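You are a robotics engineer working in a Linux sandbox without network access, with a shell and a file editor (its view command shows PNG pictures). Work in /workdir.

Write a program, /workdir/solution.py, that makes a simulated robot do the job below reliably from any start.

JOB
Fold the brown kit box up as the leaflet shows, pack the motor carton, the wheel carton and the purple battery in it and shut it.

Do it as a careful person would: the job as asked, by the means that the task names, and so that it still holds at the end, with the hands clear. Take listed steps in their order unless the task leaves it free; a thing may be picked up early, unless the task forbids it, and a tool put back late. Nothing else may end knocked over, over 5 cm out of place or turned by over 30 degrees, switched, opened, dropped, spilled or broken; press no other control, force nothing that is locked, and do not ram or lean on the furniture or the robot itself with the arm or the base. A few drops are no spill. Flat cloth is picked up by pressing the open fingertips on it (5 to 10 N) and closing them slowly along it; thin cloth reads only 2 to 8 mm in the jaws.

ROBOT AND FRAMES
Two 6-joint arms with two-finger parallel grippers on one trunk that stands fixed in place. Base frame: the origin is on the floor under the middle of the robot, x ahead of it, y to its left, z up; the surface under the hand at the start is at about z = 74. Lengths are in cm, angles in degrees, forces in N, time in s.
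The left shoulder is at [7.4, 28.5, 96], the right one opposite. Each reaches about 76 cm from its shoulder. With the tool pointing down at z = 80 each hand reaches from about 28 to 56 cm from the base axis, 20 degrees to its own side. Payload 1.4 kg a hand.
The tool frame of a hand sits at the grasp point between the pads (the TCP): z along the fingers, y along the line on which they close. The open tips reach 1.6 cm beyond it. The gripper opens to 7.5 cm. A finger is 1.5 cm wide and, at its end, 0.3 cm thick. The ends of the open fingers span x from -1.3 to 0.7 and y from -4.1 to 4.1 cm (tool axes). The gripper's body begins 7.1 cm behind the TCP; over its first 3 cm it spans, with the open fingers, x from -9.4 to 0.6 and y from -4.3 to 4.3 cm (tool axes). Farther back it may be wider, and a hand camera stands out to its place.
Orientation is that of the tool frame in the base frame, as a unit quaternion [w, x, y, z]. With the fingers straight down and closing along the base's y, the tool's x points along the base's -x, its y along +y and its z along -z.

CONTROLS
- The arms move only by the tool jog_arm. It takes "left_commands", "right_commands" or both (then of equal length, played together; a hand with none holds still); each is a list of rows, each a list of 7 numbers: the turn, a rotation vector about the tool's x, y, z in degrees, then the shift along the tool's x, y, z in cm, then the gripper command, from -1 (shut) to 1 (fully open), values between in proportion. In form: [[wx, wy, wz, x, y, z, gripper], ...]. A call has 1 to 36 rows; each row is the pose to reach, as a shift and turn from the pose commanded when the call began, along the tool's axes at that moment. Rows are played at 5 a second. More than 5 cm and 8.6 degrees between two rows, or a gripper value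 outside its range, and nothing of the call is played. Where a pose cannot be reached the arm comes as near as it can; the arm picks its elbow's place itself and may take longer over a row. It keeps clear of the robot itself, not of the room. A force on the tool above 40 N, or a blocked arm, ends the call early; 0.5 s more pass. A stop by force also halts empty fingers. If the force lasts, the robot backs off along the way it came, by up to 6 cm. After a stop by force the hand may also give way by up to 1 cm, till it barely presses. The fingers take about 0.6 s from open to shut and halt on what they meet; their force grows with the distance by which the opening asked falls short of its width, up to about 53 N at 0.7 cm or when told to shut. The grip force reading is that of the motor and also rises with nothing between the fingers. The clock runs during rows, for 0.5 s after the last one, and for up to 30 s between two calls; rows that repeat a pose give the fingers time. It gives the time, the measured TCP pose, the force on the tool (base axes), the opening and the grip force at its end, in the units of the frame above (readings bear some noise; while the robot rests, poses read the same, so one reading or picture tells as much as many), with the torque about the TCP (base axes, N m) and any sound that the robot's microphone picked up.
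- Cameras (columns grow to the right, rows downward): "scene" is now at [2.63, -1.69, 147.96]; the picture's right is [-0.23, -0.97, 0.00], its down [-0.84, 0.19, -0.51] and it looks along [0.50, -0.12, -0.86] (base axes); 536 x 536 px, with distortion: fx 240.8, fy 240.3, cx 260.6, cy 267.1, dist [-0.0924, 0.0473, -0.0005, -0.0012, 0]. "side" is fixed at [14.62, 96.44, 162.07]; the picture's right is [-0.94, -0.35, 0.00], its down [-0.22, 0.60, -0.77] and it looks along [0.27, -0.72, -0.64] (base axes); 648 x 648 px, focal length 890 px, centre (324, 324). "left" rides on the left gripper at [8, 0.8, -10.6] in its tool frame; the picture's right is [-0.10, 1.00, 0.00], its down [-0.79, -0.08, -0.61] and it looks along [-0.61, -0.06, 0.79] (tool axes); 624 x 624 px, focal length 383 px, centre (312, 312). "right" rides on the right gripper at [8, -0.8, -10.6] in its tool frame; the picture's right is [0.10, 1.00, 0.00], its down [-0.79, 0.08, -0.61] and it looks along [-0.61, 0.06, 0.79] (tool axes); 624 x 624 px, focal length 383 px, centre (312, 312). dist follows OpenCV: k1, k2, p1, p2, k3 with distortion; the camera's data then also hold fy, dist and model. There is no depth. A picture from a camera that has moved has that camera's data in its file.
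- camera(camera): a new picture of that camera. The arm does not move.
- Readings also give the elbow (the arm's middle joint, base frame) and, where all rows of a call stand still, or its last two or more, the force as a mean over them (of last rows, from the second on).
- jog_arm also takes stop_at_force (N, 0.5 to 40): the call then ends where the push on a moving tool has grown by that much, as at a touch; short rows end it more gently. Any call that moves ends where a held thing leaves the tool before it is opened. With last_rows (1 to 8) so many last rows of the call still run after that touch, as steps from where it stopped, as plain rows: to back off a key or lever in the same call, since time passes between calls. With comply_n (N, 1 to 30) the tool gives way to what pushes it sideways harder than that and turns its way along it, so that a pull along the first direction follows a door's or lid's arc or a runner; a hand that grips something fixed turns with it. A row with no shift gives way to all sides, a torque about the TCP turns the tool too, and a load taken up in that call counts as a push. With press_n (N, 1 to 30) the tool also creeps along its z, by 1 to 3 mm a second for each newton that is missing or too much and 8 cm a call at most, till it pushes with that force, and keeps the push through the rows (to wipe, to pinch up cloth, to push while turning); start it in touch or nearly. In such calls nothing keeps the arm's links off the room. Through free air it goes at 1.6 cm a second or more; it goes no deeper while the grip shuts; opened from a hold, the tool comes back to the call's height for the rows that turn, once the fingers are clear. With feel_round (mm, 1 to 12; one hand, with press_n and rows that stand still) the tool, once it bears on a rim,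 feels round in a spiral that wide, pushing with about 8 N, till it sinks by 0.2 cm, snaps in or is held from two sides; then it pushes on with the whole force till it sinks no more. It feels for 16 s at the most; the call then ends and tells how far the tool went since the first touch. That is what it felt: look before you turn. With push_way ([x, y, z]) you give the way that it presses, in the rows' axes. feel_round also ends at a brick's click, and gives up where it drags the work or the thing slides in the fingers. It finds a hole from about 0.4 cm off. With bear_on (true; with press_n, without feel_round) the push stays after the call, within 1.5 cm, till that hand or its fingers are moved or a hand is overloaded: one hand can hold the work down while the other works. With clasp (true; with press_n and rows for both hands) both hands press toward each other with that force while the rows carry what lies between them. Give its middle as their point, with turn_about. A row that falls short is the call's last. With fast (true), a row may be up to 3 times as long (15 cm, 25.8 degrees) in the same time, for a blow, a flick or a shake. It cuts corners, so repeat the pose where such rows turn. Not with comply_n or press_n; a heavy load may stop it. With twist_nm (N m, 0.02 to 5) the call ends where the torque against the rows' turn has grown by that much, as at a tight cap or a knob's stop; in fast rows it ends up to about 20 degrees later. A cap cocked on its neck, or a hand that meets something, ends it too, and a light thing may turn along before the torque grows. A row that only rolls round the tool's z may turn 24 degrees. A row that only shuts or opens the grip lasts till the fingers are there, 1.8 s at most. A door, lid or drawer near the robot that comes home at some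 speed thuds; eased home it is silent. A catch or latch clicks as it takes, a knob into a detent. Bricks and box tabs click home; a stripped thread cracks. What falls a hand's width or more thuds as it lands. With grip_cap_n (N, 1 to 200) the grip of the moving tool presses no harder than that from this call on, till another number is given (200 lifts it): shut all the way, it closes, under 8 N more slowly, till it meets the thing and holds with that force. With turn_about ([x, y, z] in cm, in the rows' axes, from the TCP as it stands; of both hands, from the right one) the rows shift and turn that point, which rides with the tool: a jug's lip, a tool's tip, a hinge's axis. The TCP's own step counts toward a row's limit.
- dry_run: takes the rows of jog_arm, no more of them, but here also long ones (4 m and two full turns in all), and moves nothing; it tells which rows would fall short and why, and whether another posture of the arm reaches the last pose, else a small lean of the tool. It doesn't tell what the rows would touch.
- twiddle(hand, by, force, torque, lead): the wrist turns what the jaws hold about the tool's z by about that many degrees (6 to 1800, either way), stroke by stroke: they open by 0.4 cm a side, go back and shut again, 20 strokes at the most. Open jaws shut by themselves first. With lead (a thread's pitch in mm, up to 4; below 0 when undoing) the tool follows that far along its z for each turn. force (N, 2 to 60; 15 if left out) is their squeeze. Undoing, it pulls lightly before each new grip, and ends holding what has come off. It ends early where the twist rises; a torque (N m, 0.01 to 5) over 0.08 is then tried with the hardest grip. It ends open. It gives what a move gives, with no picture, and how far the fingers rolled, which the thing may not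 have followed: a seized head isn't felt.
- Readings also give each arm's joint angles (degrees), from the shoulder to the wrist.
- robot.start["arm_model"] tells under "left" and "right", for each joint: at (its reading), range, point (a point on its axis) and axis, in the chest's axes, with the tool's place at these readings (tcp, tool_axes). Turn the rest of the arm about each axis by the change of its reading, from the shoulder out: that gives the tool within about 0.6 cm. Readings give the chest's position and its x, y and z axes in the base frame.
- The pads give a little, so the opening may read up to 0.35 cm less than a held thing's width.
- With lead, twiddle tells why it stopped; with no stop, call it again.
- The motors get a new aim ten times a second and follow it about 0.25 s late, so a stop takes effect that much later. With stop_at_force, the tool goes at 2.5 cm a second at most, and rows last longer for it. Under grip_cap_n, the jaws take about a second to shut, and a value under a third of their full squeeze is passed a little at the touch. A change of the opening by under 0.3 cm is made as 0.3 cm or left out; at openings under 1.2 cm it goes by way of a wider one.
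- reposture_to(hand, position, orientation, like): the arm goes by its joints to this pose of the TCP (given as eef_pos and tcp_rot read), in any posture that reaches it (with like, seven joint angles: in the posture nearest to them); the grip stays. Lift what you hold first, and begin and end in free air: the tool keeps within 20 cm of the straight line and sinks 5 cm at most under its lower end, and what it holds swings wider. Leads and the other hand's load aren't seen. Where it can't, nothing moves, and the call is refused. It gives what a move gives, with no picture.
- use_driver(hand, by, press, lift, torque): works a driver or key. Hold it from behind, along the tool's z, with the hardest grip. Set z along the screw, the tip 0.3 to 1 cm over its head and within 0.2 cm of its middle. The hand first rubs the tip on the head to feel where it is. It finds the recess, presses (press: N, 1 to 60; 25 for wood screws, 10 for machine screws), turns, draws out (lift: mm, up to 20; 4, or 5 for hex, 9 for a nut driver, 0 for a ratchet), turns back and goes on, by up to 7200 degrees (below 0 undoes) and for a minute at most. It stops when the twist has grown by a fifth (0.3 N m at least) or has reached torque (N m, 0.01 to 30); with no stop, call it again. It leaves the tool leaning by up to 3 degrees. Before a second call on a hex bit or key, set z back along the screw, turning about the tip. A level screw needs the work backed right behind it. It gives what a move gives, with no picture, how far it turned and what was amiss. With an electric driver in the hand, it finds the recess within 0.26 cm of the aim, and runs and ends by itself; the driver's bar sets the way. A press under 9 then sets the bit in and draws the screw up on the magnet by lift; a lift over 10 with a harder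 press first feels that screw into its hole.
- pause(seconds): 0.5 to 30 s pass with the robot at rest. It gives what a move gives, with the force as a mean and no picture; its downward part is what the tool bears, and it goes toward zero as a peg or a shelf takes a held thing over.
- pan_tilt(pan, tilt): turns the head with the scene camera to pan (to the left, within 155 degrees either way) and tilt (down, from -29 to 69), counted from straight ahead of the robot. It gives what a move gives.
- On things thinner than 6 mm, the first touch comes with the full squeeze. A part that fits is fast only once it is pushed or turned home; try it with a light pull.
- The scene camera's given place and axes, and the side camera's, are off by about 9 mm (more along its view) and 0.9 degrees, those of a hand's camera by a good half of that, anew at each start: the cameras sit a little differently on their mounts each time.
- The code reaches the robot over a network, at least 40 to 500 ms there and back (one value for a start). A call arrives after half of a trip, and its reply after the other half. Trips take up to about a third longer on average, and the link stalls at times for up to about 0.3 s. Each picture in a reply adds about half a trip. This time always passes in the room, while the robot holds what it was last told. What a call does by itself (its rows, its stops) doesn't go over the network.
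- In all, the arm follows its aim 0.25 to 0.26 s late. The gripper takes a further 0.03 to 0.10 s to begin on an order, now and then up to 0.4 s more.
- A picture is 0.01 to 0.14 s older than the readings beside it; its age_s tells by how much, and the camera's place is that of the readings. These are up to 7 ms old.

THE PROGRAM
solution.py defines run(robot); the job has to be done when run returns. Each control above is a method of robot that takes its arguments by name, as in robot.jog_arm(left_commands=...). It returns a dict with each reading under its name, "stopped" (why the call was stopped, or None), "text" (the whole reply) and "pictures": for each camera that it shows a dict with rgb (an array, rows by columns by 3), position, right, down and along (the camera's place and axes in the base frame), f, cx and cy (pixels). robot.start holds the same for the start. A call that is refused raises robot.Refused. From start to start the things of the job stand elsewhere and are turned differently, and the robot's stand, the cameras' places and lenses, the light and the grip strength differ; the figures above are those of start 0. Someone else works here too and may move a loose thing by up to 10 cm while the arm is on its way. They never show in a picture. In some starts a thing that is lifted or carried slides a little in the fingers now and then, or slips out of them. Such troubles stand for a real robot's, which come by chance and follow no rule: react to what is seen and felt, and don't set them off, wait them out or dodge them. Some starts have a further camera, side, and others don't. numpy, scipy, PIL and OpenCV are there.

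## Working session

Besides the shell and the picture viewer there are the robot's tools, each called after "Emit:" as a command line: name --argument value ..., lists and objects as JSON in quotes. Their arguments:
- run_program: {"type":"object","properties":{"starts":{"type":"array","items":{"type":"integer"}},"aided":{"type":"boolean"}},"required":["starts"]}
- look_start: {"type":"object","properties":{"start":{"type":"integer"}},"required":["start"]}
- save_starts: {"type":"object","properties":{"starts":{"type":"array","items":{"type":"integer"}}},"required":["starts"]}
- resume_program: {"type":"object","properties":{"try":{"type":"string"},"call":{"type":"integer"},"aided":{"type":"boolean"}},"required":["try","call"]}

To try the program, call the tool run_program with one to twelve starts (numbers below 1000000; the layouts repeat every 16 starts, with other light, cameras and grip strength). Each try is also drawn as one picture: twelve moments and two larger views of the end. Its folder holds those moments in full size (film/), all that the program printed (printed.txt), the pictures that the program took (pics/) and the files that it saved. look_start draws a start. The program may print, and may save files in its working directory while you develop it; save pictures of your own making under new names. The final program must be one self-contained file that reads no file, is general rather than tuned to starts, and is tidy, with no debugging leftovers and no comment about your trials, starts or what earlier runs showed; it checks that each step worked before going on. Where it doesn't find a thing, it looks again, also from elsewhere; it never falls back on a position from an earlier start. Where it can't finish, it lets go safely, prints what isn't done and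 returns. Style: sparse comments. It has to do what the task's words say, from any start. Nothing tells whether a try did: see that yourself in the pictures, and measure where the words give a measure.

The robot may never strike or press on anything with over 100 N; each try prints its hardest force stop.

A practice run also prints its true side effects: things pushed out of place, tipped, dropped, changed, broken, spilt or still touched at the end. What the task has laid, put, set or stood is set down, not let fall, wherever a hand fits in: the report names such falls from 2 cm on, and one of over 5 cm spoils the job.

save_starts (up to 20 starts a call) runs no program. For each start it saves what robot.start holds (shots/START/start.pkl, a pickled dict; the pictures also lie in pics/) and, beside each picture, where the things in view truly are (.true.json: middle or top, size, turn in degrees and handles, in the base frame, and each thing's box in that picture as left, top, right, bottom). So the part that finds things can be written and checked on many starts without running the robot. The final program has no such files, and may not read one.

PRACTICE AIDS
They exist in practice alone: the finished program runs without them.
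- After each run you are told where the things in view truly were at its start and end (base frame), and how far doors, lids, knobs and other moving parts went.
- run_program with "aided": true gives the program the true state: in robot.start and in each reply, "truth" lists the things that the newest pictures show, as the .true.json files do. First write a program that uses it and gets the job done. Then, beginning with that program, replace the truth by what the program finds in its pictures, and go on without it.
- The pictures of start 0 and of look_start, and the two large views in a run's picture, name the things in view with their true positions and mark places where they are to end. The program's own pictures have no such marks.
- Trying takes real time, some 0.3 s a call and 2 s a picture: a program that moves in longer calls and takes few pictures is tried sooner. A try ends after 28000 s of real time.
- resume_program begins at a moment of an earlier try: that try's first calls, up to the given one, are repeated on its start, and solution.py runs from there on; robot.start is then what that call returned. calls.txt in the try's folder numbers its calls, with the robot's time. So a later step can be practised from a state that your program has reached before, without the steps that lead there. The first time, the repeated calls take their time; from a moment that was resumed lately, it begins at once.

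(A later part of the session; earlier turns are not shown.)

Emit:
run_program --starts '[1,3,4,6,7,10,11,12,13,14,21,24]' --aided true

```text
start 1: the program ran to its end; ended at 1776 s after 578 calls; force stops 0; side effects: none; picture: runs/132_start1/film.png
truly, at the start (base frame, cm): brown kit box middle [49.5, 17.7, 74.1], turned 6.0 degrees; motor carton middle [58.7, -11.8, 75.9], turned -66.0 degrees; brown kit box inside top [49.5, 17.9, 74.3], turned 6.0 degrees; wheel carton middle [51.8, -14.6, 75.6], turned -66.0 degrees; purple battery middle [44.9, -17.4, 75.2], turned -71.0 degrees; brown kit box left side middle [38.0, 16.6, 74.1], turned to 0.0 degrees (shut 90.0, open 0.0); brown kit box left front ear middle [39.1, 5.4, 74.1], turned to -0.0 degrees (shut 90.0, open 0.0); brown kit box left back ear middle [37.0, 27.5, 74.1], turned to 0.0 degrees (shut 90.0, open 0.0); brown kit box front wall middle [50.6, 6.7, 74.1], turned to -0.0 degrees (shut 90.0, open 0.0); brown kit box back wall middle [48.5, 28.7, 74.1], turned to -0.0 degrees (shut 90.0, open 0.0); brown kit box wall top middle [50.9, 3.9, 74.1], turned to -0.0 degrees (shut 90.0, open 0.0); blue parts tray middle [51.8, -14.6, 74.6], turned -68.0 degrees; brown kit box inner wall middle [51.2, 1.3, 74.1], turned to 0.0 degrees (shut 90.0, open 0.0); brown kit box left lid wing middle [36.9, 38.5, 74.1], turned to 0.0 degrees (shut 90.0, open 0.0); brown kit box right side middle [61.1, 18.8, 74.1], turned to 0.0 degrees (shut 90.0, open 0.0); brown kit box lid middle [47.4, 39.2, 74.1], turned to 0.0 degrees (shut 90.0, open 0.0)
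truly, at the end (base frame, cm): brown kit box middle [38.4, 7.7, 74.1], turned 0.0 degrees; motor carton middle [42.6, 7.6, 75.8], turned 88.0 degrees; brown kit box inside top [38.4, 7.9, 74.3], turned 0.0 degrees; wheel carton middle [34.9, 10.5, 75.5], turned 0.0 degrees; purple battery middle [34.6, 3.7, 75.1], turned -92.0 degrees; brown kit box lid flap middle [38.4, 13.5, 93.8], turned to 72.4 degrees (shut 90.0, open 0.0); brown kit box wall top middle [38.5, -0.6, 79.0], turned to 82.1 degrees (shut 90.0, open 0.0); brown kit box left lid wing middle [29.7, 15.5, 85.7], turned to 91.8 degrees (shut 90.0, open 0.0); brown kit box left front ear middle [32.2, -0.7, 76.6], turned to 89.6 degrees (shut 90.0, open 0.0); brown kit box lid middle [38.4, 17.4, 85.8], turned to 52.9 degrees (shut 90.0, open 0.0); brown kit box front wall middle [38.5, -1.0, 76.6], turned to 89.5 degrees (shut 90.0, open 0.0); brown kit box inner wall middle [38.5, -0.3, 76.7], turned to 96.9 degrees (shut 90.0, open 0.0); brown kit box right front ear middle [44.8, -0.6, 76.6], turned to 89.6 degrees (shut 90.0, open 0.0); brown kit box left side middle [29.2, 7.7, 76.6], turned to 89.2 degrees (shut 90.0, open 0.0); brown kit box right lid wing middle [47.1, 15.6, 85.7], turned to 89.5 degrees (shut 90.0, open 0.0); brown kit box left back ear middle [31.9, 15.9, 76.6], turned to 92.5 degrees (shut 90.0, open 0.0)
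truly, parts that move: brown kit box left side turns from 90 (shut) to 0 (open) degrees: 0 at the start, -0.1 to 148.2 on the way, 89.2 at the end; brown kit box left front ear turns from 90 (shut) to 0 (open) degrees: -0 at the start, -28 to 170.9 on the way, 89.6 at the end; brown kit box left back ear turns from 90 (shut) to 0 (open) degrees: 0 at the start, -28.6 to 172 on the way, 92.5 at the end; brown kit box front wall turns from 90 (shut) to 0 (open) degrees: -0 at the start, -0.1 to 90.6 on the way, 89.5 at the end; brown kit box back wall turns from 90 (shut) to 0 (open) degrees: -0 at the start, -0.1 to 90.6 on the way, 51.2 at the end; brown kit box wall top turns from 90 (shut) to 0 (open) degrees: -0 at the start, -0 to 97.7 on the way, 82.1 at the end; brown kit box inner wall turns from 90 (shut) to 0 (open) degrees: 0 at the start, 0 to 109.1 on the way, 96.9 at the end; brown kit box left lid wing turns from 90 (shut) to 0 (open) degrees: 0 at the start, 0 to 171.8 on the way, 91.8 at the end

start 3: the program ran to its end; ended at 1611 s after 512 calls; force stops 1, the hardest at 40 N; side effects: none; picture: runs/132_start3/film.png
truly, at the start (base frame, cm): brown kit box middle [38.3, 10.3, 74.1], turned 4.0 degrees; motor carton middle [39.7, -20.1, 75.9], turned 8.0 degrees; brown kit box inside top [38.3, 10.5, 74.3], turned 4.0 degrees; wheel carton middle [40.4, -27.6, 75.6], turned 8.0 degrees; purple battery middle [41.2, -35.0, 75.2], turned 3.0 degrees; brown kit box left front ear middle [27.5, -1.6, 74.1], turned to -0.0 degrees (shut 90.0, open 0.0); brown kit box left side middle [26.8, 9.6, 74.1], turned to 0.0 degrees (shut 90.0, open 0.0); blue parts tray middle [40.4, -27.6, 74.6], turned 6.0 degrees; brown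 kit box front wall middle [39.0, -0.7, 74.1], turned to -0.0 degrees (shut 90.0, open 0.0); brown kit box wall top middle [39.1, -3.5, 74.1], turned to -0.0 degrees (shut 90.0, open 0.0); brown kit box inner wall middle [39.3, -6.1, 74.1], turned to 0.0 degrees (shut 90.0, open 0.0); brown kit box left back ear middle [26.1, 20.6, 74.1], turned to 0.0 degrees (shut 90.0, open 0.0); brown kit box back wall middle [37.6, 21.4, 74.1], turned to -0.0 degrees (shut 90.0, open 0.0); brown kit box right front ear middle [50.5, -0.2, 74.1], turned to -0.0 degrees (shut 90.0, open 0.0); brown kit box right side middle [49.8, 11.1, 74.1], turned to 0.0 degrees (shut 90.0, open 0.0); brown kit box left lid wing middle [26.4, 31.6, 74.1], turned to 0.0 degrees (shut 90.0, open 0.0)
truly, at the end (base frame, cm): brown kit box middle [39.8, 10.2, 74.1], turned -2.0 degrees; motor carton middle [43.1, 10.2, 75.8], turned 89.0 degrees; brown kit box inside top [39.8, 10.4, 74.3], turned -2.0 degrees; wheel carton middle [36.1, 12.9, 75.5], turned -2.0 degrees; purple battery middle [36.1, 7.1, 75.1], turned 178.0 degrees; brown kit box wall top middle [39.5, 1.9, 79.0], turned to 81.8 degrees (shut 90.0, open 0.0); brown kit box left front ear middle [33.3, 2.1, 76.6], turned to 89.6 degrees (shut 90.0, open 0.0); brown kit box front wall middle [39.5, 1.5, 76.6], turned to 89.5 degrees (shut 90.0, open 0.0); brown kit box inner wall middle [39.5, 2.2, 76.7], turned to 97.2 degrees (shut 90.0, open 0.0); brown kit box lid flap middle [39.6, 2.7, 76.3], turned to 85.0 degrees (shut 90.0, open 0.0); brown kit box left back ear middle [33.5, 18.7, 76.6], turned to 89.4 degrees (shut 90.0, open 0.0); brown kit box back wall middle [40.0, 19.0, 76.6], turned to 87.5 degrees (shut 90.0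, open 0.0); brown kit box right front ear middle [45.8, 1.7, 76.6], turned to 89.6 degrees (shut 90.0, open 0.0); brown kit box lid middle [39.8, 10.9, 78.6], turned to 94.8 degrees (shut 90.0, open 0.0); brown kit box left side middle [30.6, 10.5, 76.6], turned to 89.7 degrees (shut 90.0, open 0.0); brown kit box left lid wing middle [31.3, 10.9, 76.8], turned to 95.8 degrees (shut 90.0, open 0.0)
truly, parts that move: brown kit box left front ear turns from 90 (shut) to 0 (open) degrees: -0 at the start, -27.8 to 169.6 on the way, 89.6 at the end; brown kit box left side turns from 90 (shut) to 0 (open) degrees: 0 at the start, 0 to 147.9 on the way, 89.7 at the end; brown kit box front wall turns from 90 (shut) to 0 (open) degrees: -0 at the start, -0.1 to 90.6 on the way, 89.5 at the end; brown kit box wall top turns from 90 (shut) to 0 (open) degrees: -0 at the start, -0 to 97.8 on the way, 81.8 at the end; brown kit box inner wall turns from 90 (shut) to 0 (open) degrees: 0 at the start, 0 to 110.5 on the way, 97.2 at the end; brown kit box left back ear turns from 90 (shut) to 0 (open) degrees: 0 at the start, -27.8 to 169.2 on the way, 89.4 at the end; brown kit box back wall turns from 90 (shut) to 0 (open) degrees: -0 at the start, -0.1 to 90.6 on the way, 87.5 at the end; brown kit box right front ear turns from 90 (shut) to 0 (open) degrees: -0 at the start, -35.7 to 172 on the way, 89.6 at the end

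start 4: the simulator could not run this start; take another

start 6: the program ran to its end; ended at 1519 s after 501 calls; force stops 0; side effects: none; picture: runs/132_start6/film.png
truly, at the start (base frame, cm): brown kit box middle [48.2, 13.8, 74.1], turned 9.0 degrees; motor carton middle [59.6, -24.6, 75.9], turned -139.0 degrees; brown kit box inside top [48.1, 13.9, 74.3], turned 9.0 degrees; wheel carton middle [55.0, -18.7, 75.6], turned -139.0 degrees; purple battery middle [50.3, -12.9, 75.2], turned -144.0 degrees; brown kit box left side middle [36.7, 12.0, 74.1], turned to 0.0 degrees (shut 90.0, open 0.0); brown kit box left back ear middle [35.1, 22.9, 74.1], turned to 0.0 degrees (shut 90.0, open 0.0); brown kit box left front ear middle [38.4, 0.9, 74.1], turned to -0.0 degrees (shut 90.0, open 0.0); blue parts tray middle [55.0, -18.7, 74.6], turned -141.0 degrees; brown kit box back wall middle [46.5, 24.7, 74.1], turned to -0.0 degrees (shut 90.0, open 0.0); brown kit box front wall middle [49.8, 2.8, 74.1], turned to -0.0 degrees (shut 90.0, open 0.0); brown kit box inner wall middle [50.6, -2.6, 74.1], turned to 0.0 degrees (shut 90.0, open 0.0); brown kit box left lid wing middle [34.4, 33.9, 74.1], turned to 0.0 degrees (shut 90.0, open 0.0); brown kit box wall top middle [50.2, 0.1, 74.1], turned to -0.0 degrees (shut 90.0, open 0.0); brown kit box lid middle [44.9, 35.1, 74.1], turned to 0.0 degrees (shut 90.0, open 0.0); brown kit box right side middle [59.6, 15.5, 74.1], turned to 0.0 degrees (shut 90.0, open 0.0)
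truly, at the end (base frame, cm): brown kit box middle [42.7, 7.9, 74.1], turned -1.0 degrees; motor carton middle [45.9, 9.1, 75.8], turned -92.0 degrees; brown kit box inside top [42.7, 8.0, 74.3], turned -1.0 degrees; wheel carton middle [39.0, 10.9, 75.5], turned -1.0 degrees; purple battery middle [38.7, 5.1, 75.1], turned -91.0 degrees; brown kit box wall top middle [42.5, -0.5, 79.0], turned to 82.6 degrees (shut 90.0, open 0.0); brown kit box left front ear middle [36.3, -0.3, 76.6], turned to 89.6 degrees (shut 90.0, open 0.0); brown kit box front wall middle [42.5, -0.8, 76.6], turned to 89.5 degrees (shut 90.0, open 0.0); brown kit box lid flap middle [42.5, 0.3, 76.9], turned to 86.8 degrees (shut 90.0, open 0.0); brown kit box inner wall middle [42.5, -0.1, 76.7], turned to 96.5 degrees (shut 90.0, open 0.0); brown kit box left back ear middle [36.5, 16.4, 76.6], turned to 89.4 degrees (shut 90.0, open 0.0); brown kit box back wall middle [43.0, 16.6, 76.6], turned to 87.4 degrees (shut 90.0, open 0.0); brown kit box lid middle [42.8, 8.6, 78.9], turned to 92.8 degrees (shut 90.0, open 0.0); brown kit box left lid wing middle [34.2, 8.5, 77.1], turned to 94.9 degrees (shut 90.0, open 0.0); brown kit box right front ear middle [48.7, -0.6, 76.5], turned to 89.6 degrees (shut 90.0, open 0.0); brown kit box left side middle [33.6, 8.1, 76.6], turned to 89.6 degrees (shut 90.0, open 0.0)
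truly, parts that move: brown kit box left side turns from 90 (shut) to 0 (open) degrees: 0 at the start, 0 to 149.2 on the way, 89.6 at the end; brown kit box left back ear turns from 90 (shut) to 0 (open) degrees: 0 at the start, -33.3 to 170 on the way, 89.4 at the end; brown kit box left front ear turns from 90 (shut) to 0 (open) degrees: -0 at the start, -32.7 to 170.5 on the way, 89.6 at the end; brown kit box back wall turns from 90 (shut) to 0 (open) degrees: -0 at the start, -0.1 to 90.6 on the way, 87.4 at the end; brown kit box front wall turns from 90 (shut) to 0 (open) degrees: -0 at the start, -0.1 to 90.6 on the way, 89.5 at the end; brown kit box inner wall turns from 90 (shut) to 0 (open) degrees: 0 at the start, 0 to 109.1 on the way, 96.5 at the end; brown kit box left lid wing turns from 90 (shut) to 0 (open) degrees: 0 at the start, 0 to 170.6 on the way, 94.9 at the end; brown kit box wall top turns from 90 (shut) to 0 (open) degrees: -0 at the start, -0 to 98 on the way, 82.6 at the end

start 7: the simulator could not run this start; take another

start 10: the program did not end by itself; ended at 162 s after 62 calls; force stops 0; side effects: none; picture: runs/132_start10/film.png
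truly, at the start (base frame, cm): brown kit box middle [38.6, 7.5, 74.1], turned -8.0 degrees; motor carton middle [35.8, -18.6, 75.9], turned -16.0 degrees; brown kit box inside top [38.7, 7.7, 74.3], turned -8.0 degrees; wheel carton middle [33.5, -25.8, 75.6], turned -16.0 degrees; purple battery middle [31.2, -32.9, 75.2], turned -21.0 degrees; blue parts tray middle [33.5, -25.8, 74.6], turned -18.0 degrees; brown kit box left front ear middle [25.7, -2.1, 74.1], turned to -0.0 degrees (shut 90.0, open 0.0); brown kit box left side middle [27.2, 9.1, 74.1], turned to 0.0 degrees (shut 90.0, open 0.0); brown kit box front wall middle [37.1, -3.5, 74.1], turned to -0.0 degrees (shut 90.0, open 0.0); brown kit box wall top middle [36.8, -6.2, 74.1], turned to -0.0 degrees (shut 90.0, open 0.0); brown kit box inner wall middle [36.4, -8.8, 74.1], turned to 0.0 degrees (shut 90.0, open 0.0); brown kit box left back ear middle [28.7, 20.0, 74.1], turned to 0.0 degrees (shut 90.0, open 0.0); brown kit box back wall middle [40.1, 18.5, 74.1], turned to -0.0 degrees (shut 90.0, open 0.0); brown kit box right front ear middle [48.6, -5.2, 74.1], turned to -0.0 degrees (shut 90.0, open 0.0); brown kit box right side middle [50.1, 6.0, 74.1], turned to 0.0 degrees (shut 90.0, open 0.0); brown kit box left lid wing middle [31.1, 30.7, 74.1], turned to 0.0 degrees (shut 90.0, open 0.0)
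truly, at the end (base frame, cm): brown kit box middle [38.8, 12.7, 74.1], turned -1.0 degrees; motor carton middle [35.8, -18.6, 75.9], turned -16.0 degrees; brown kit box inside top [38.8, 12.8, 74.3], turned -1.0 degrees; wheel carton middle [33.5, -25.8, 75.6], turned -16.0 degrees; purple battery middle [31.2, -32.9, 75.2], turned -21.0 degrees; brown kit box left lid wing middle [28.6, 34.8, 74.2], turned to 0.3 degrees (shut 90.0, open 0.0); brown kit box left front ear middle [27.0, 1.6, 74.2], turned to 0.1 degrees (shut 90.0, open 0.0); brown kit box wall top middle [38.5, -1.2, 74.2], turned to -0.0 degrees (shut 90.0, open 0.0); brown kit box inner wall middle [38.4, -3.8, 74.2], turned to -0.0 degrees (shut 90.0, open 0.0); brown kit box front wall middle [38.5, 1.6, 74.2], turned to 0.1 degrees (shut 90.0, open 0.0); brown kit box lid middle [39.2, 34.3, 74.1], turned to -0.0 degrees (shut 90.0, open 0.0); brown kit box left back ear middle [27.4, 23.9, 74.2], turned to 0.2 degrees (shut 90.0, open 0.0); brown kit box back wall middle [39.0, 23.7, 74.1], turned to -0.0 degrees (shut 90.0, open 0.0); brown kit box right front ear middle [49.3, 1.2, 75.9], turned to 0.0 degrees (shut 90.0, open 0.0); brown kit box lid flap middle [39.4, 44.4, 74.2], turned to 0.2 degrees (shut 90.0, open 0.0); brown kit box left side middle [27.2, 12.9, 74.2], turned to 0.2 degrees (shut 90.0, open 0.0)
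truly, parts that move: brown kit box left front ear turns from 90 (shut) to 0 (open) degrees: -0 at the start, -0 to 0.1 on the way, 0.1 at the end; brown kit box left side turns from 90 (shut) to 0 (open) degrees: 0 at the start, 0 to 0.2 on the way, 0.2 at the end; brown kit box front wall turns from 90 (shut) to 0 (open) degrees: -0 at the start, -0 to 0.1 on the way, 0.1 at the end; brown kit box wall top turns from 90 (shut) to 0 (open) degrees: -0 at the start, -0 to -0 on the way, -0 at the end; brown kit box inner wall turns from 90 (shut) to 0 (open) degrees: 0 at the start, 0 to 0 on the way, -0 at the end; brown kit box left back ear turns from 90 (shut) to 0 (open) degrees: 0 at the start, 0 to 0.2 on the way, 0.2 at the end; brown kit box back wall turns from 90 (shut) to 0 (open) degrees: -0 at the start, -0 to -0 on the way, -0 at the end; brown kit box right front ear turns from 90 (shut) to 0 (open) degrees: -0 at the start, -0 to -0 on the way, 0 at the end

start 11: the program ran to its end; ended at 1360 s after 451 calls; force stops 0; side effects: none; picture: runs/132_start11/film.png
truly, at the start (base frame, cm): brown kit box middle [38.7, 5.2, 74.1], turned 9.0 degrees; motor carton middle [48.6, -21.8, 75.9], turned -85.0 degrees; brown kit box inside top [38.7, 5.4, 74.3], turned 9.0 degrees; wheel carton middle [41.2, -22.2, 75.6], turned -85.0 degrees; purple battery middle [33.7, -22.6, 75.2], turned -90.0 degrees; blue parts tray middle [41.2, -22.2, 74.6], turned -87.0 degrees; brown kit box inner wall middle [41.3, -11.1, 74.1], turned to 0.0 degrees (shut 90.0, open 0.0); brown kit box left side middle [27.3, 3.4, 74.1], turned to 0.0 degrees (shut 90.0, open 0.0); brown kit box left front ear middle [29.0, -7.7, 74.1],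 turned to -0.0 degrees (shut 90.0, open 0.0); brown kit box wall top middle [40.9, -8.4, 74.1], turned to -0.0 degrees (shut 90.0, open 0.0); brown kit box front wall middle [40.4, -5.7, 74.1], turned to -0.0 degrees (shut 90.0, open 0.0); brown kit box left back ear middle [25.6, 14.3, 74.1], turned to 0.0 degrees (shut 90.0, open 0.0); brown kit box back wall middle [37.0, 16.2, 74.1], turned to -0.0 degrees (shut 90.0, open 0.0); brown kit box right front ear middle [51.9, -4.1, 74.1], turned to -0.0 degrees (shut 90.0, open 0.0); brown kit box left lid wing middle [24.9, 25.3, 74.1], turned to 0.0 degrees (shut 90.0, open 0.0); brown kit box right side middle [50.1, 7.0, 74.1], turned to 0.0 degrees (shut 90.0, open 0.0)
truly, at the end (base frame, cm): brown kit box middle [40.3, 10.1, 74.1], turned -1.0 degrees; motor carton middle [43.6, 11.3, 75.8], turned -92.0 degrees; brown kit box inside top [40.3, 10.3, 74.3], turned -1.0 degrees; wheel carton middle [36.7, 13.3, 75.5], turned 1.0 degrees; purple battery middle [36.5, 7.3, 75.1], turned -91.0 degrees; brown kit box wall top middle [40.1, 1.8, 79.0], turned to 82.9 degrees (shut 90.0, open 0.0); brown kit box left front ear middle [33.8, 2.0, 76.6], turned to 89.6 degrees (shut 90.0, open 0.0); brown kit box front wall middle [40.1, 1.4, 76.6], turned to 89.4 degrees (shut 90.0, open 0.0); brown kit box inner wall middle [40.1, 2.2, 76.7], turned to 96.1 degrees (shut 90.0, open 0.0); brown kit box lid flap middle [40.1, 2.6, 76.4], turned to 85.2 degrees (shut 90.0, open 0.0); brown kit box left back ear middle [34.0, 18.6, 76.6], turned to 89.8 degrees (shut 90.0, open 0.0); brown kit box back wall middle [40.5, 18.9, 76.6], turned to 87.6 degrees (shut 90.0, open 0.0); brown kit box lid middle [40.3, 10.8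, 78.7], turned to 94.5 degrees (shut 90.0, open 0.0); brown kit box right front ear middle [46.3, 1.6, 76.6], turned to 89.6 degrees (shut 90.0, open 0.0); brown kit box left side middle [31.1, 10.4, 76.6], turned to 89.6 degrees (shut 90.0, open 0.0); brown kit box left lid wing middle [31.8, 10.8, 76.8], turned to 95.1 degrees (shut 90.0, open 0.0)
truly, parts that move: brown kit box inner wall turns from 90 (shut) to 0 (open) degrees: 0 at the start, 0 to 107 on the way, 96.1 at the end; brown kit box left side turns from 90 (shut) to 0 (open) degrees: 0 at the start, 0 to 147.6 on the way, 89.6 at the end; brown kit box left front ear turns from 90 (shut) to 0 (open) degrees: -0 at the start, -27.8 to 171.1 on the way, 89.6 at the end; brown kit box wall top turns from 90 (shut) to 0 (open) degrees: -0 at the start, -0 to 98.2 on the way, 82.9 at the end; brown kit box front wall turns from 90 (shut) to 0 (open) degrees: -0 at the start, -0.1 to 90.6 on the way, 89.4 at the end; brown kit box left back ear turns from 90 (shut) to 0 (open) degrees: 0 at the start, -27.8 to 169.4 on the way, 89.8 at the end; brown kit box back wall turns from 90 (shut) to 0 (open) degrees: -0 at the start, -0.1 to 90.6 on the way, 87.6 at the end; brown kit box right front ear turns from 90 (shut) to 0 (open) degrees: -0 at the start, -37.5 to 172 on the way, 89.6 at the end

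start 12: the program ran to its end; ended at 1435 s after 445 calls; force stops 0; side effects: none; picture: runs/132_start12/film.png
truly, at the start (base frame, cm): brown kit box middle [35.8, 12.6, 74.1], turned 23.0 degrees; motor carton middle [41.6, -19.6, 75.9], turned -9.0 degrees; brown kit box inside top [35.7, 12.8, 74.3], turned 23.0 degrees; wheel carton middle [40.1, -26.9, 75.6], turned -9.0 degrees; purple battery middle [38.7, -34.3, 75.2], turned -14.0 degrees; blue parts tray middle [40.1, -26.9, 74.6], turned -11.0 degrees; brown kit box left side middle [25.1, 8.0, 74.1], turned to 0.0 degrees (shut 90.0, open 0.0); brown kit box left front ear middle [29.6, -2.3, 74.1], turned to -0.0 degrees (shut 90.0, open 0.0); brown kit box front wall middle [40.2, 2.4, 74.1], turned to -0.0 degrees (shut 90.0, open 0.0); brown kit box wall top middle [41.2, -0.1, 74.1], turned to -0.0 degrees (shut 90.0, open 0.0); brown kit box left back ear middle [20.8, 18.2, 74.1], turned to 0.0 degrees (shut 90.0, open 0.0); brown kit box inner wall middle [42.3, -2.5, 74.1], turned to -0.0 degrees (shut 90.0, open 0.0); brown kit box back wall middle [31.4, 22.8, 74.1], turned to -0.0 degrees (shut 90.0, open 0.0); brown kit box right side middle [46.4, 17.2, 74.1], turned to 0.0 degrees (shut 90.0, open 0.0); brown kit box right front ear middle [50.8, 6.9, 74.1], turned to -0.0 degrees (shut 90.0, open 0.0); brown kit box left lid wing middle [17.4, 28.6, 74.1], turned to 0.0 degrees (shut 90.0, open 0.0)
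truly, at the end (base frame, cm): brown kit box middle [39.9, 9.1, 74.1], turned -2.0 degrees; motor carton middle [43.5, 9.3, 75.8], turned 88.0 degrees; brown kit box inside top [39.9, 9.3, 74.3], turned -2.0 degrees; wheel carton middle [36.4, 12.7, 75.5], turned 88.0 degrees; purple battery middle [36.1, 6.2, 75.1], turned -1.0 degrees; brown kit box wall top middle [39.5, 0.7, 79.0], turned to 84.5 degrees (shut 90.0, open 0.0); brown kit box left front ear middle [33.3, 1.0, 76.6], turned to 89.6 degrees (shut 90.0, open 0.0); brown kit box front wall middle [39.5, 0.4, 76.6], turned to 89.4 degrees (shut 90.0, open 0.0); brown kit box inner wall middle [39.5, 1.1, 76.7], turned to 94.7 degrees (shut 90.0, open 0.0); brown kit box lid flap middle [39.6, 1.6, 76.7], turned to 86.2 degrees (shut 90.0, open 0.0); brown kit box left back ear middle [33.7, 17.7, 76.6], turned to 89.4 degrees (shut 90.0, open 0.0); brown kit box back wall middle [40.2, 17.8, 76.6], turned to 87.5 degrees (shut 90.0, open 0.0); brown kit box lid middle [39.9, 9.8, 78.8], turned to 93.5 degrees (shut 90.0, open 0.0); brown kit box right front ear middle [45.8, 0.5, 76.6], turned to 89.6 degrees (shut 90.0, open 0.0); brown kit box left lid wing middle [31.4, 9.8, 77.0], turned to 95.8 degrees (shut 90.0, open 0.0); brown kit box left side middle [30.7, 9.5, 76.6], turned to 89.7 degrees (shut 90.0, open 0.0)
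truly, parts that move: brown kit box left side turns from 90 (shut) to 0 (open) degrees: 0 at the start, 0 to 148.1 on the way, 89.7 at the end; brown kit box left front ear turns from 90 (shut) to 0 (open) degrees: -0 at the start, -27.8 to 169.7 on the way, 89.6 at the end; brown kit box front wall turns from 90 (shut) to 0 (open) degrees: -0 at the start, -0.2 to 90.6 on the way, 89.4 at the end; brown kit box wall top turns from 90 (shut) to 0 (open) degrees: -0 at the start, -0 to 97.6 on the way, 84.5 at the end; brown kit box left back ear turns from 90 (shut) to 0 (open) degrees: 0 at the start, -28 to 168.9 on the way, 89.4 at the end; brown kit box inner wall turns from 90 (shut) to 0 (open) degrees: -0 at the start, -0 to 109 on the way, 94.7 at the end; brown kit box back wall turns from 90 (shut) to 0 (open) degrees: -0 at the start, -0.1 to 90.6 on the way, 87.5 at the end; brown kit box right side turns from 90 (shut) to 0 (open) degrees: 0 at the start, 0 to 149.4 on the way, 89.6 at the end

start 13: the program did not end by itself; ended at 169 s after 60 calls; force stops 0; side effects: none; picture: runs/132_start13/film.png
truly, at the start (base frame, cm): brown kit box middle [31.2, 11.1, 74.1], turned 12.0 degrees; motor carton middle [24.3, -20.2, 75.9], turned 25.0 degrees; brown kit box inside top [31.2, 11.3, 74.3], turned 12.0 degrees; wheel carton middle [27.2, -27.1, 75.6], turned 25.0 degrees; purple battery middle [30.2, -34.0, 75.2], turned 20.0 degrees; brown kit box front wall middle [33.5, 0.3, 74.1], turned to -0.0 degrees (shut 90.0, open 0.0); brown kit box left front ear middle [22.3, -2.2, 74.1], turned to -0.0 degrees (shut 90.0, open 0.0); brown kit box left side middle [19.9, 8.8, 74.1], turned to 0.0 degrees (shut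 90.0, open 0.0); brown kit box wall top middle [34.1, -2.4, 74.1], turned to -0.0 degrees (shut 90.0, open 0.0); blue parts tray middle [27.2, -27.1, 74.6], turned 23.0 degrees; brown kit box inner wall middle [34.6, -5.0, 74.1], turned to 0.0 degrees (shut 90.0, open 0.0); brown kit box right front ear middle [44.9, 2.5, 74.1], turned to -0.0 degrees (shut 90.0, open 0.0); brown kit box back wall middle [29.0, 22.0, 74.1], turned to -0.0 degrees (shut 90.0, open 0.0); brown kit box left back ear middle [17.7, 19.5, 74.1], turned to 0.0 degrees (shut 90.0, open 0.0); brown kit box right side middle [42.6, 13.5, 74.1], turned to 0.0 degrees (shut 90.0, open 0.0); brown kit box right back ear middle [40.3, 24.3, 74.1], turned to 0.0 degrees (shut 90.0, open 0.0)
truly, at the end (base frame, cm): brown kit box middle [37.0, 11.9, 74.1], turned 0.0 degrees; motor carton middle [24.3, -20.2, 75.9], turned 25.0 degrees; brown kit box inside top [37.0, 12.1, 74.3], turned 0.0 degrees; wheel carton middle [27.2, -27.1, 75.6], turned 25.0 degrees; purple battery middle [30.2, -34.0, 75.2], turned 20.0 degrees; brown kit box left front ear middle [25.5, 0.6, 74.2], turned to 0.0 degrees (shut 90.0, open 0.0); brown kit box left lid wing middle [26.3, 33.8, 74.2], turned to 0.2 degrees (shut 90.0, open 0.0); brown kit box wall top middle [37.0, -1.9, 74.2], turned to -0.0 degrees (shut 90.0, open 0.0); brown kit box inner wall middle [37.1, -4.6, 74.2], turned to -0.0 degrees (shut 90.0, open 0.0); brown kit box front wall middle [37.0, 0.9, 74.2], turned to 0.0 degrees (shut 90.0, open 0.0); brown kit box lid middle [36.8, 33.6, 74.1], turned to 0.0 degrees (shut 90.0, open 0.0); brown kit box left back ear middle [25.3, 22.9, 74.2], turned to 0.2 degrees (shut 90.0, open 0.0);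 brown kit box back wall middle [36.9, 23.0, 74.1], turned to -0.0 degrees (shut 90.0, open 0.0); brown kit box lid flap middle [36.8, 43.7, 74.2], turned to 0.1 degrees (shut 90.0, open 0.0); brown kit box left side middle [25.4, 11.9, 74.2], turned to 0.2 degrees (shut 90.0, open 0.0); brown kit box right back ear middle [47.6, 22.5, 76.6], turned to 36.2 degrees (shut 90.0, open 0.0)
truly, parts that move: brown kit box front wall turns from 90 (shut) to 0 (open) degrees: -0 at the start, -0 to -0 on the way, 0 at the end; brown kit box left front ear turns from 90 (shut) to 0 (open) degrees: -0 at the start, -0 to -0 on the way, 0 at the end; brown kit box left side turns from 90 (shut) to 0 (open) degrees: 0 at the start, 0 to 0.2 on the way, 0.2 at the end; brown kit box wall top turns from 90 (shut) to 0 (open) degrees: -0 at the start, -0 to -0 on the way, -0 at the end; brown kit box inner wall turns from 90 (shut) to 0 (open) degrees: 0 at the start, 0 to 0 on the way, -0 at the end; brown kit box right front ear turns from 90 (shut) to 0 (open) degrees: -0 at the start, -0 to 0.1 on the way, 0.1 at the end; brown kit box back wall turns from 90 (shut) to 0 (open) degrees: -0 at the start, -0 to -0 on the way, -0 at the end; brown kit box left back ear turns from 90 (shut) to 0 (open) degrees: 0 at the start, 0 to 0.2 on the way, 0.2 at the end

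start 14: the simulator could not run this start; take another

start 21: the program ran to its end; ended at 1509 s after 505 calls; force stops 0; side effects: none; picture: runs/132_start21/film.png
truly, at the start (base frame, cm): brown kit box middle [51.5, 9.0, 74.1], turned 26.0 degrees; motor carton middle [52.6, -17.8, 75.9], turned 80.0 degrees; brown kit box inside top [51.4, 9.2, 74.3], turned 26.0 degrees; wheel carton middle [59.9, -19.4, 75.6], turned 80.0 degrees; purple battery middle [67.3, -21.0, 75.2], turned 75.0 degrees; brown kit box left back ear middle [36.3, 13.9, 74.1], turned to 0.0 degrees (shut 90.0, open 0.0); brown kit box left side middle [41.0, 4.0, 74.1], turned to 0.0 degrees (shut 90.0, open 0.0); brown kit box left lid wing middle [32.4, 24.2, 74.1], turned to 0.0 degrees (shut 90.0, open 0.0); brown kit box left front ear middle [45.9, -6.1, 74.1], turned to -0.0 degrees (shut 90.0, open 0.0); brown kit box back wall middle [46.7, 19.0, 74.1], turned to -0.0 degrees (shut 90.0, open 0.0); brown kit box lid middle [42.1, 28.5, 74.1], turned to 0.0 degrees (shut 90.0, open 0.0); brown kit box front wall middle [56.3, -1.0, 74.1], turned to -0.0 degrees (shut 90.0, open 0.0); blue parts tray middle [59.9, -19.4, 74.6], turned 78.0 degrees; brown kit box wall top middle [57.5, -3.5, 74.1], turned to -0.0 degrees (shut 90.0, open 0.0); brown kit box inner wall middle [58.6, -5.9, 74.1], turned to 0.0 degrees (shut 90.0, open 0.0); brown kit box right back ear middle [57.1, 23.9, 74.1], turned to 0.0 degrees (shut 90.0, open 0.0)
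truly, at the end (base frame, cm): brown kit box middle [42.0, 8.1, 74.1], turned -2.0 degrees; motor carton middle [45.2, 9.2, 75.8], turned 88.0 degrees; brown kit box inside top [42.0, 8.3, 74.3], turned -2.0 degrees; wheel carton middle [38.3, 11.1, 75.5], turned 180.0 degrees; purple battery middle [38.2, 5.6, 75.1], turned 178.0 degrees; brown kit box wall top middle [41.8, -0.2, 79.0], turned to 82.2 degrees (shut 90.0, open 0.0); brown kit box left front ear middle [35.5, 0.0, 76.6], turned to 89.6 degrees (shut 90.0, open 0.0); brown kit box front wall middle [41.7, -0.5, 76.6], turned to 89.5 degrees (shut 90.0, open 0.0); brown kit box inner wall middle [41.8, 0.2, 76.7], turned to 96.9 degrees (shut 90.0, open 0.0); brown kit box lid flap middle [41.8, 0.6, 76.3], turned to 85.0 degrees (shut 90.0, open 0.0); brown kit box left back ear middle [35.7, 16.7, 76.6], turned to 89.4 degrees (shut 90.0, open 0.0); brown kit box right front ear middle [48.0, -0.4, 76.6], turned to 89.6 degrees (shut 90.0, open 0.0); brown kit box back wall middle [42.2, 16.9, 76.6], turned to 87.5 degrees (shut 90.0, open 0.0); brown kit box lid middle [42.0, 8.8, 78.6], turned to 94.8 degrees (shut 90.0, open 0.0); brown kit box left side middle [32.8, 8.4, 76.6], turned to 89.6 degrees (shut 90.0, open 0.0); brown kit box left lid wing middle [33.4, 8.8, 76.8], turned to 94.3 degrees (shut 90.0, open 0.0)
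truly, parts that move: brown kit box left back ear turns from 90 (shut) to 0 (open) degrees: 0 at the start, -29.8 to 172 on the way, 89.4 at the end; brown kit box left side turns from 90 (shut) to 0 (open) degrees: 0 at the start, 0 to 148.5 on the way, 89.6 at the end; brown kit box left lid wing turns from 90 (shut) to 0 (open) degrees: 0 at the start, 0 to 170.6 on the way, 94.3 at the end; brown kit box left front ear turns from 90 (shut) to 0 (open) degrees: -0 at the start, -29.2 to 162.1 on the way, 89.6 at the end; brown kit box back wall turns from 90 (shut) to 0 (open) degrees: -0 at the start, -2 to 90.6 on the way, 87.5 at the end; brown kit box lid turns from 90 (shut) to 0 (open) degrees: 0 at the start, -2.3 to 94.8 on the way, 94.8 at the end; brown kit box front wall turns from 90 (shut) to 0 (open) degrees: -0 at the start, -0.1 to 90.6 on the way, 89.5 at the end; brown kit box wall top turns from 90 (shut) to 0 (open) degrees: -0 at the start, -0 to 98.2 on the way, 82.2 at the end

start 24: the program did not end by itself; ended at 985 s after 361 calls; force stops 1, the hardest at 40 N; side effects: none; picture: runs/132_start24/film.png
truly, at the start (base frame, cm): brown kit box middle [34.3, 9.9, 74.1], turned 4.0 degrees; motor carton middle [51.2, -14.2, 75.9], turned -49.0 degrees; brown kit box inside top [34.3, 10.0, 74.3], turned 4.0 degrees; wheel carton middle [45.4, -18.9, 75.6], turned -49.0 degrees; purple battery middle [39.5, -23.6, 75.2], turned -54.0 degrees; brown kit box left side middle [22.7, 9.1, 74.1], turned to 0.0 degrees (shut 90.0, open 0.0); brown kit box left front ear middle [23.5, -2.1, 74.1], turned to -0.0 degrees (shut 90.0, open 0.0); brown kit box front wall middle [35.0, -1.2, 74.1], turned to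 -0.0 degrees (shut 90.0, open 0.0); blue parts tray middle [45.4, -18.9, 74.6], turned -51.0 degrees; brown kit box wall top middle [35.2, -3.9, 74.1], turned to -0.0 degrees (shut 90.0, open 0.0); brown kit box left back ear middle [22.0, 20.1, 74.1], turned to 0.0 degrees (shut 90.0, open 0.0); brown kit box back wall middle [33.6, 20.9, 74.1], turned to -0.0 degrees (shut 90.0, open 0.0); brown kit box inner wall middle [35.3, -6.6, 74.1], turned to 0.0 degrees (shut 90.0, open 0.0); brown kit box right side middle [45.8, 10.6, 74.1], turned to 0.0 degrees (shut 90.0, open 0.0); brown kit box right front ear middle [46.5, -0.6, 74.1], turned to -0.0 degrees (shut 90.0, open 0.0); brown kit box right back ear middle [45.1, 21.6, 74.1], turned to 0.0 degrees (shut 90.0, open 0.0)
truly, at the end (base frame, cm): brown kit box middle [38.2, 14.4, 74.1], turned 1.0 degrees; motor carton middle [51.2, -14.2, 75.9], turned -49.0 degrees; brown kit box inside top [38.2, 14.6, 74.3], turned 1.0 degrees; wheel carton middle [45.4, -18.9, 75.6], turned -49.0 degrees; purple battery middle [39.5, -23.6, 75.2], turned -54.0 degrees; brown kit box wall top middle [38.3, 6.1, 79.0], turned to 80.6 degrees (shut 90.0, open 0.0); brown kit box left front ear middle [32.0, 6.0, 76.6], turned to 89.6 degrees (shut 90.0, open 0.0); brown kit box left back ear middle [28.3, 25.3, 76.5], turned to -14.0 degrees (shut 90.0, open 0.0); brown kit box front wall middle [38.3, 5.8, 76.6], turned to 89.5 degrees (shut 90.0, open 0.0); brown kit box left lid wing middle [27.5, 36.3, 74.6], turned to 1.2 degrees (shut 90.0, open 0.0); brown kit box inner wall middle [38.3, 6.5, 76.7], turned to 98.4 degrees (shut 90.0, open 0.0); brown kit box lid middle [38.0, 36.1, 74.6], turned to -1.9 degrees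 (shut 90.0, open 0.0); brown kit box back wall middle [38.1, 25.5, 74.3], turned to 3.2 degrees (shut 90.0, open 0.0); brown kit box left side middle [29.0, 14.3, 76.6], turned to 88.8 degrees (shut 90.0, open 0.0); brown kit box right front ear middle [44.6, 6.1, 76.6], turned to 89.6 degrees (shut 90.0, open 0.0); brown kit box lid flap middle [37.9, 46.1, 74.8], turned to 0.2 degrees (shut 90.0, open 0.0)
truly, parts that move: brown kit box left side turns from 90 (shut) to 0 (open) degrees: 0 at the start, 0 to 148.3 on the way, 88.8 at the end; brown kit box left front ear turns from 90 (shut) to 0 (open) degrees: -0 at the start, -28.4 to 170.6 on the way, 89.6 at the end; brown kit box front wall turns from 90 (shut) to 0 (open) degrees: -0 at the start, -0.1 to 90.6 on the way, 89.5 at the end; brown kit box wall top turns from 90 (shut) to 0 (open) degrees: -0 at the start, -0 to 98 on the way, 80.6 at the end; brown kit box left back ear turns from 90 (shut) to 0 (open) degrees: 0 at the start, -29 to 0.4 on the way, -14 at the end; brown kit box back wall turns from 90 (shut) to 0 (open) degrees: -0 at the start, -0.2 to 19.3 on the way, 3.2 at the end; brown kit box inner wall turns from 90 (shut) to 0 (open) degrees: 0 at the start, 0 to 109.1 on the way, 98.4 at the end; brown kit box right side turns from 90 (shut) to 0 (open) degrees: 0 at the start, 0 to 149.3 on the way, 88.8 at the end
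```

```bash
cd /workdir; for n in 10 13 24 1; do echo == $n; tail -5 runs/132_start$n/printed.txt | cut -c1-300; ls runs/132_start$n; tail -3 runs/132_start$n/out.txt | cut -c1-200; tail -2 runs/132_start$n/calls.txt | cut -c1-200; done; ls runs | grep 132; free -m; dmesg 2>/dev/null | tail -8
```

```text
== 10
calls.txt
film
film.png
out.txt
pics
printed.txt
solution.py
[49 136s] look q 1.32 at [39.9 12.2 -1.5] moved [ 0.3 -0.2  0.1] RS 22 RBE 35
## 49 raise side right
[52 152s] sweep: box -0.3 0.1 0.1 y-0 t0 | RS 84 RBE 37 | l 9.9,2.6,4.2 e 1.0,0.1,0.5 F -1,-0,0 g 2.4/1
61 161.7 s camera
62 161.8 s camera
== 13
calls.txt
film
film.png
out.txt
pics
printed.txt
solution.py
[49 140s] look q 1.48 at [36.1 12.3  4.9] moved [ 0.1 -0.2  0.1] WT -7(TRUE -0) RS 22 RBE 34
## 49 drag [37. 12.  0.]
[51 155s] dragged: box -0.2 0.3 0.1 y1 t0 | RS 23 | l -2.5,24.4,0.2 e 1.0,0.4,-0.1 F -1,-0,-6 g 0.0/40 | r -4.1,-6.1,0.5 e -0.2,-0.1,0.2 F 1,1,-9 g 0.0/40
59 168.5 s camera
60 169.0 s camera
== 24
calls.txt
film
film.png
out.txt
pics
printed.txt
solution.py
[348 960s] shut: box -0.1 -0.1 0.2 y-0 t0 | FW 90 WT 77 IW 103 BW 3 LS 89 LFE 90 LBE -14 RS 89 RFE 90 | r 0.2,-8.4,2.6 e 0.2,-0.1,-0.4 F -0,0,-1 g 0.9/57
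   !! 349 heard: click, click
[349 963s] seat: box -0.1 -0.2 0.1 y-0 t0 | FW 90 WT 80 IW 98 BW 3 LS 89 LFE 90 LBE -14 RS 89 RFE 90 | r -0.0,-8.2,0.2 e -0.0,0.1,-0.3 F -0,-0,-15 g 1.1/13
360 984.1 s camera
361 984.8 s camera
== 1
calls.txt
cps.pkl
film
film.png
log.pkl
out.txt
pics
printed.txt
solution.py
     sight purple battery 0.42 [33.8  2.9] 1  err [-0.8  0. ] 4 z [74.3, 76.0] t 0
FAILED could not shut lid ['exp:2105', 'proceed:1914']
[578 1775s] at failure: box -0.2 0.0 0.1 y0 t0 | BW 51 LID 53 FLAP 72 LBE 92 LLW 92 RLW 90 | l -8.0,18.9,26.4 e -0.0,-0.1,0.2 F 0,0,-2 g 7.5/0 | r -7.3,-15.1,20.0 e 0.1,-0.1,0.0 F -0,0,1 g 7.5/0
577 1775.8 s camera
578 1776.3 s camera
132_start1
132_start10
132_start11
132_start12
132_start13
132_start14
132_start21
132_start24
132_start3
132_start4
132_start6
132_start7
               total        used        free      shared  buff/cache   available
Mem:            3984         396        2825          13        1003        3588
Swap:              0           0           0
```

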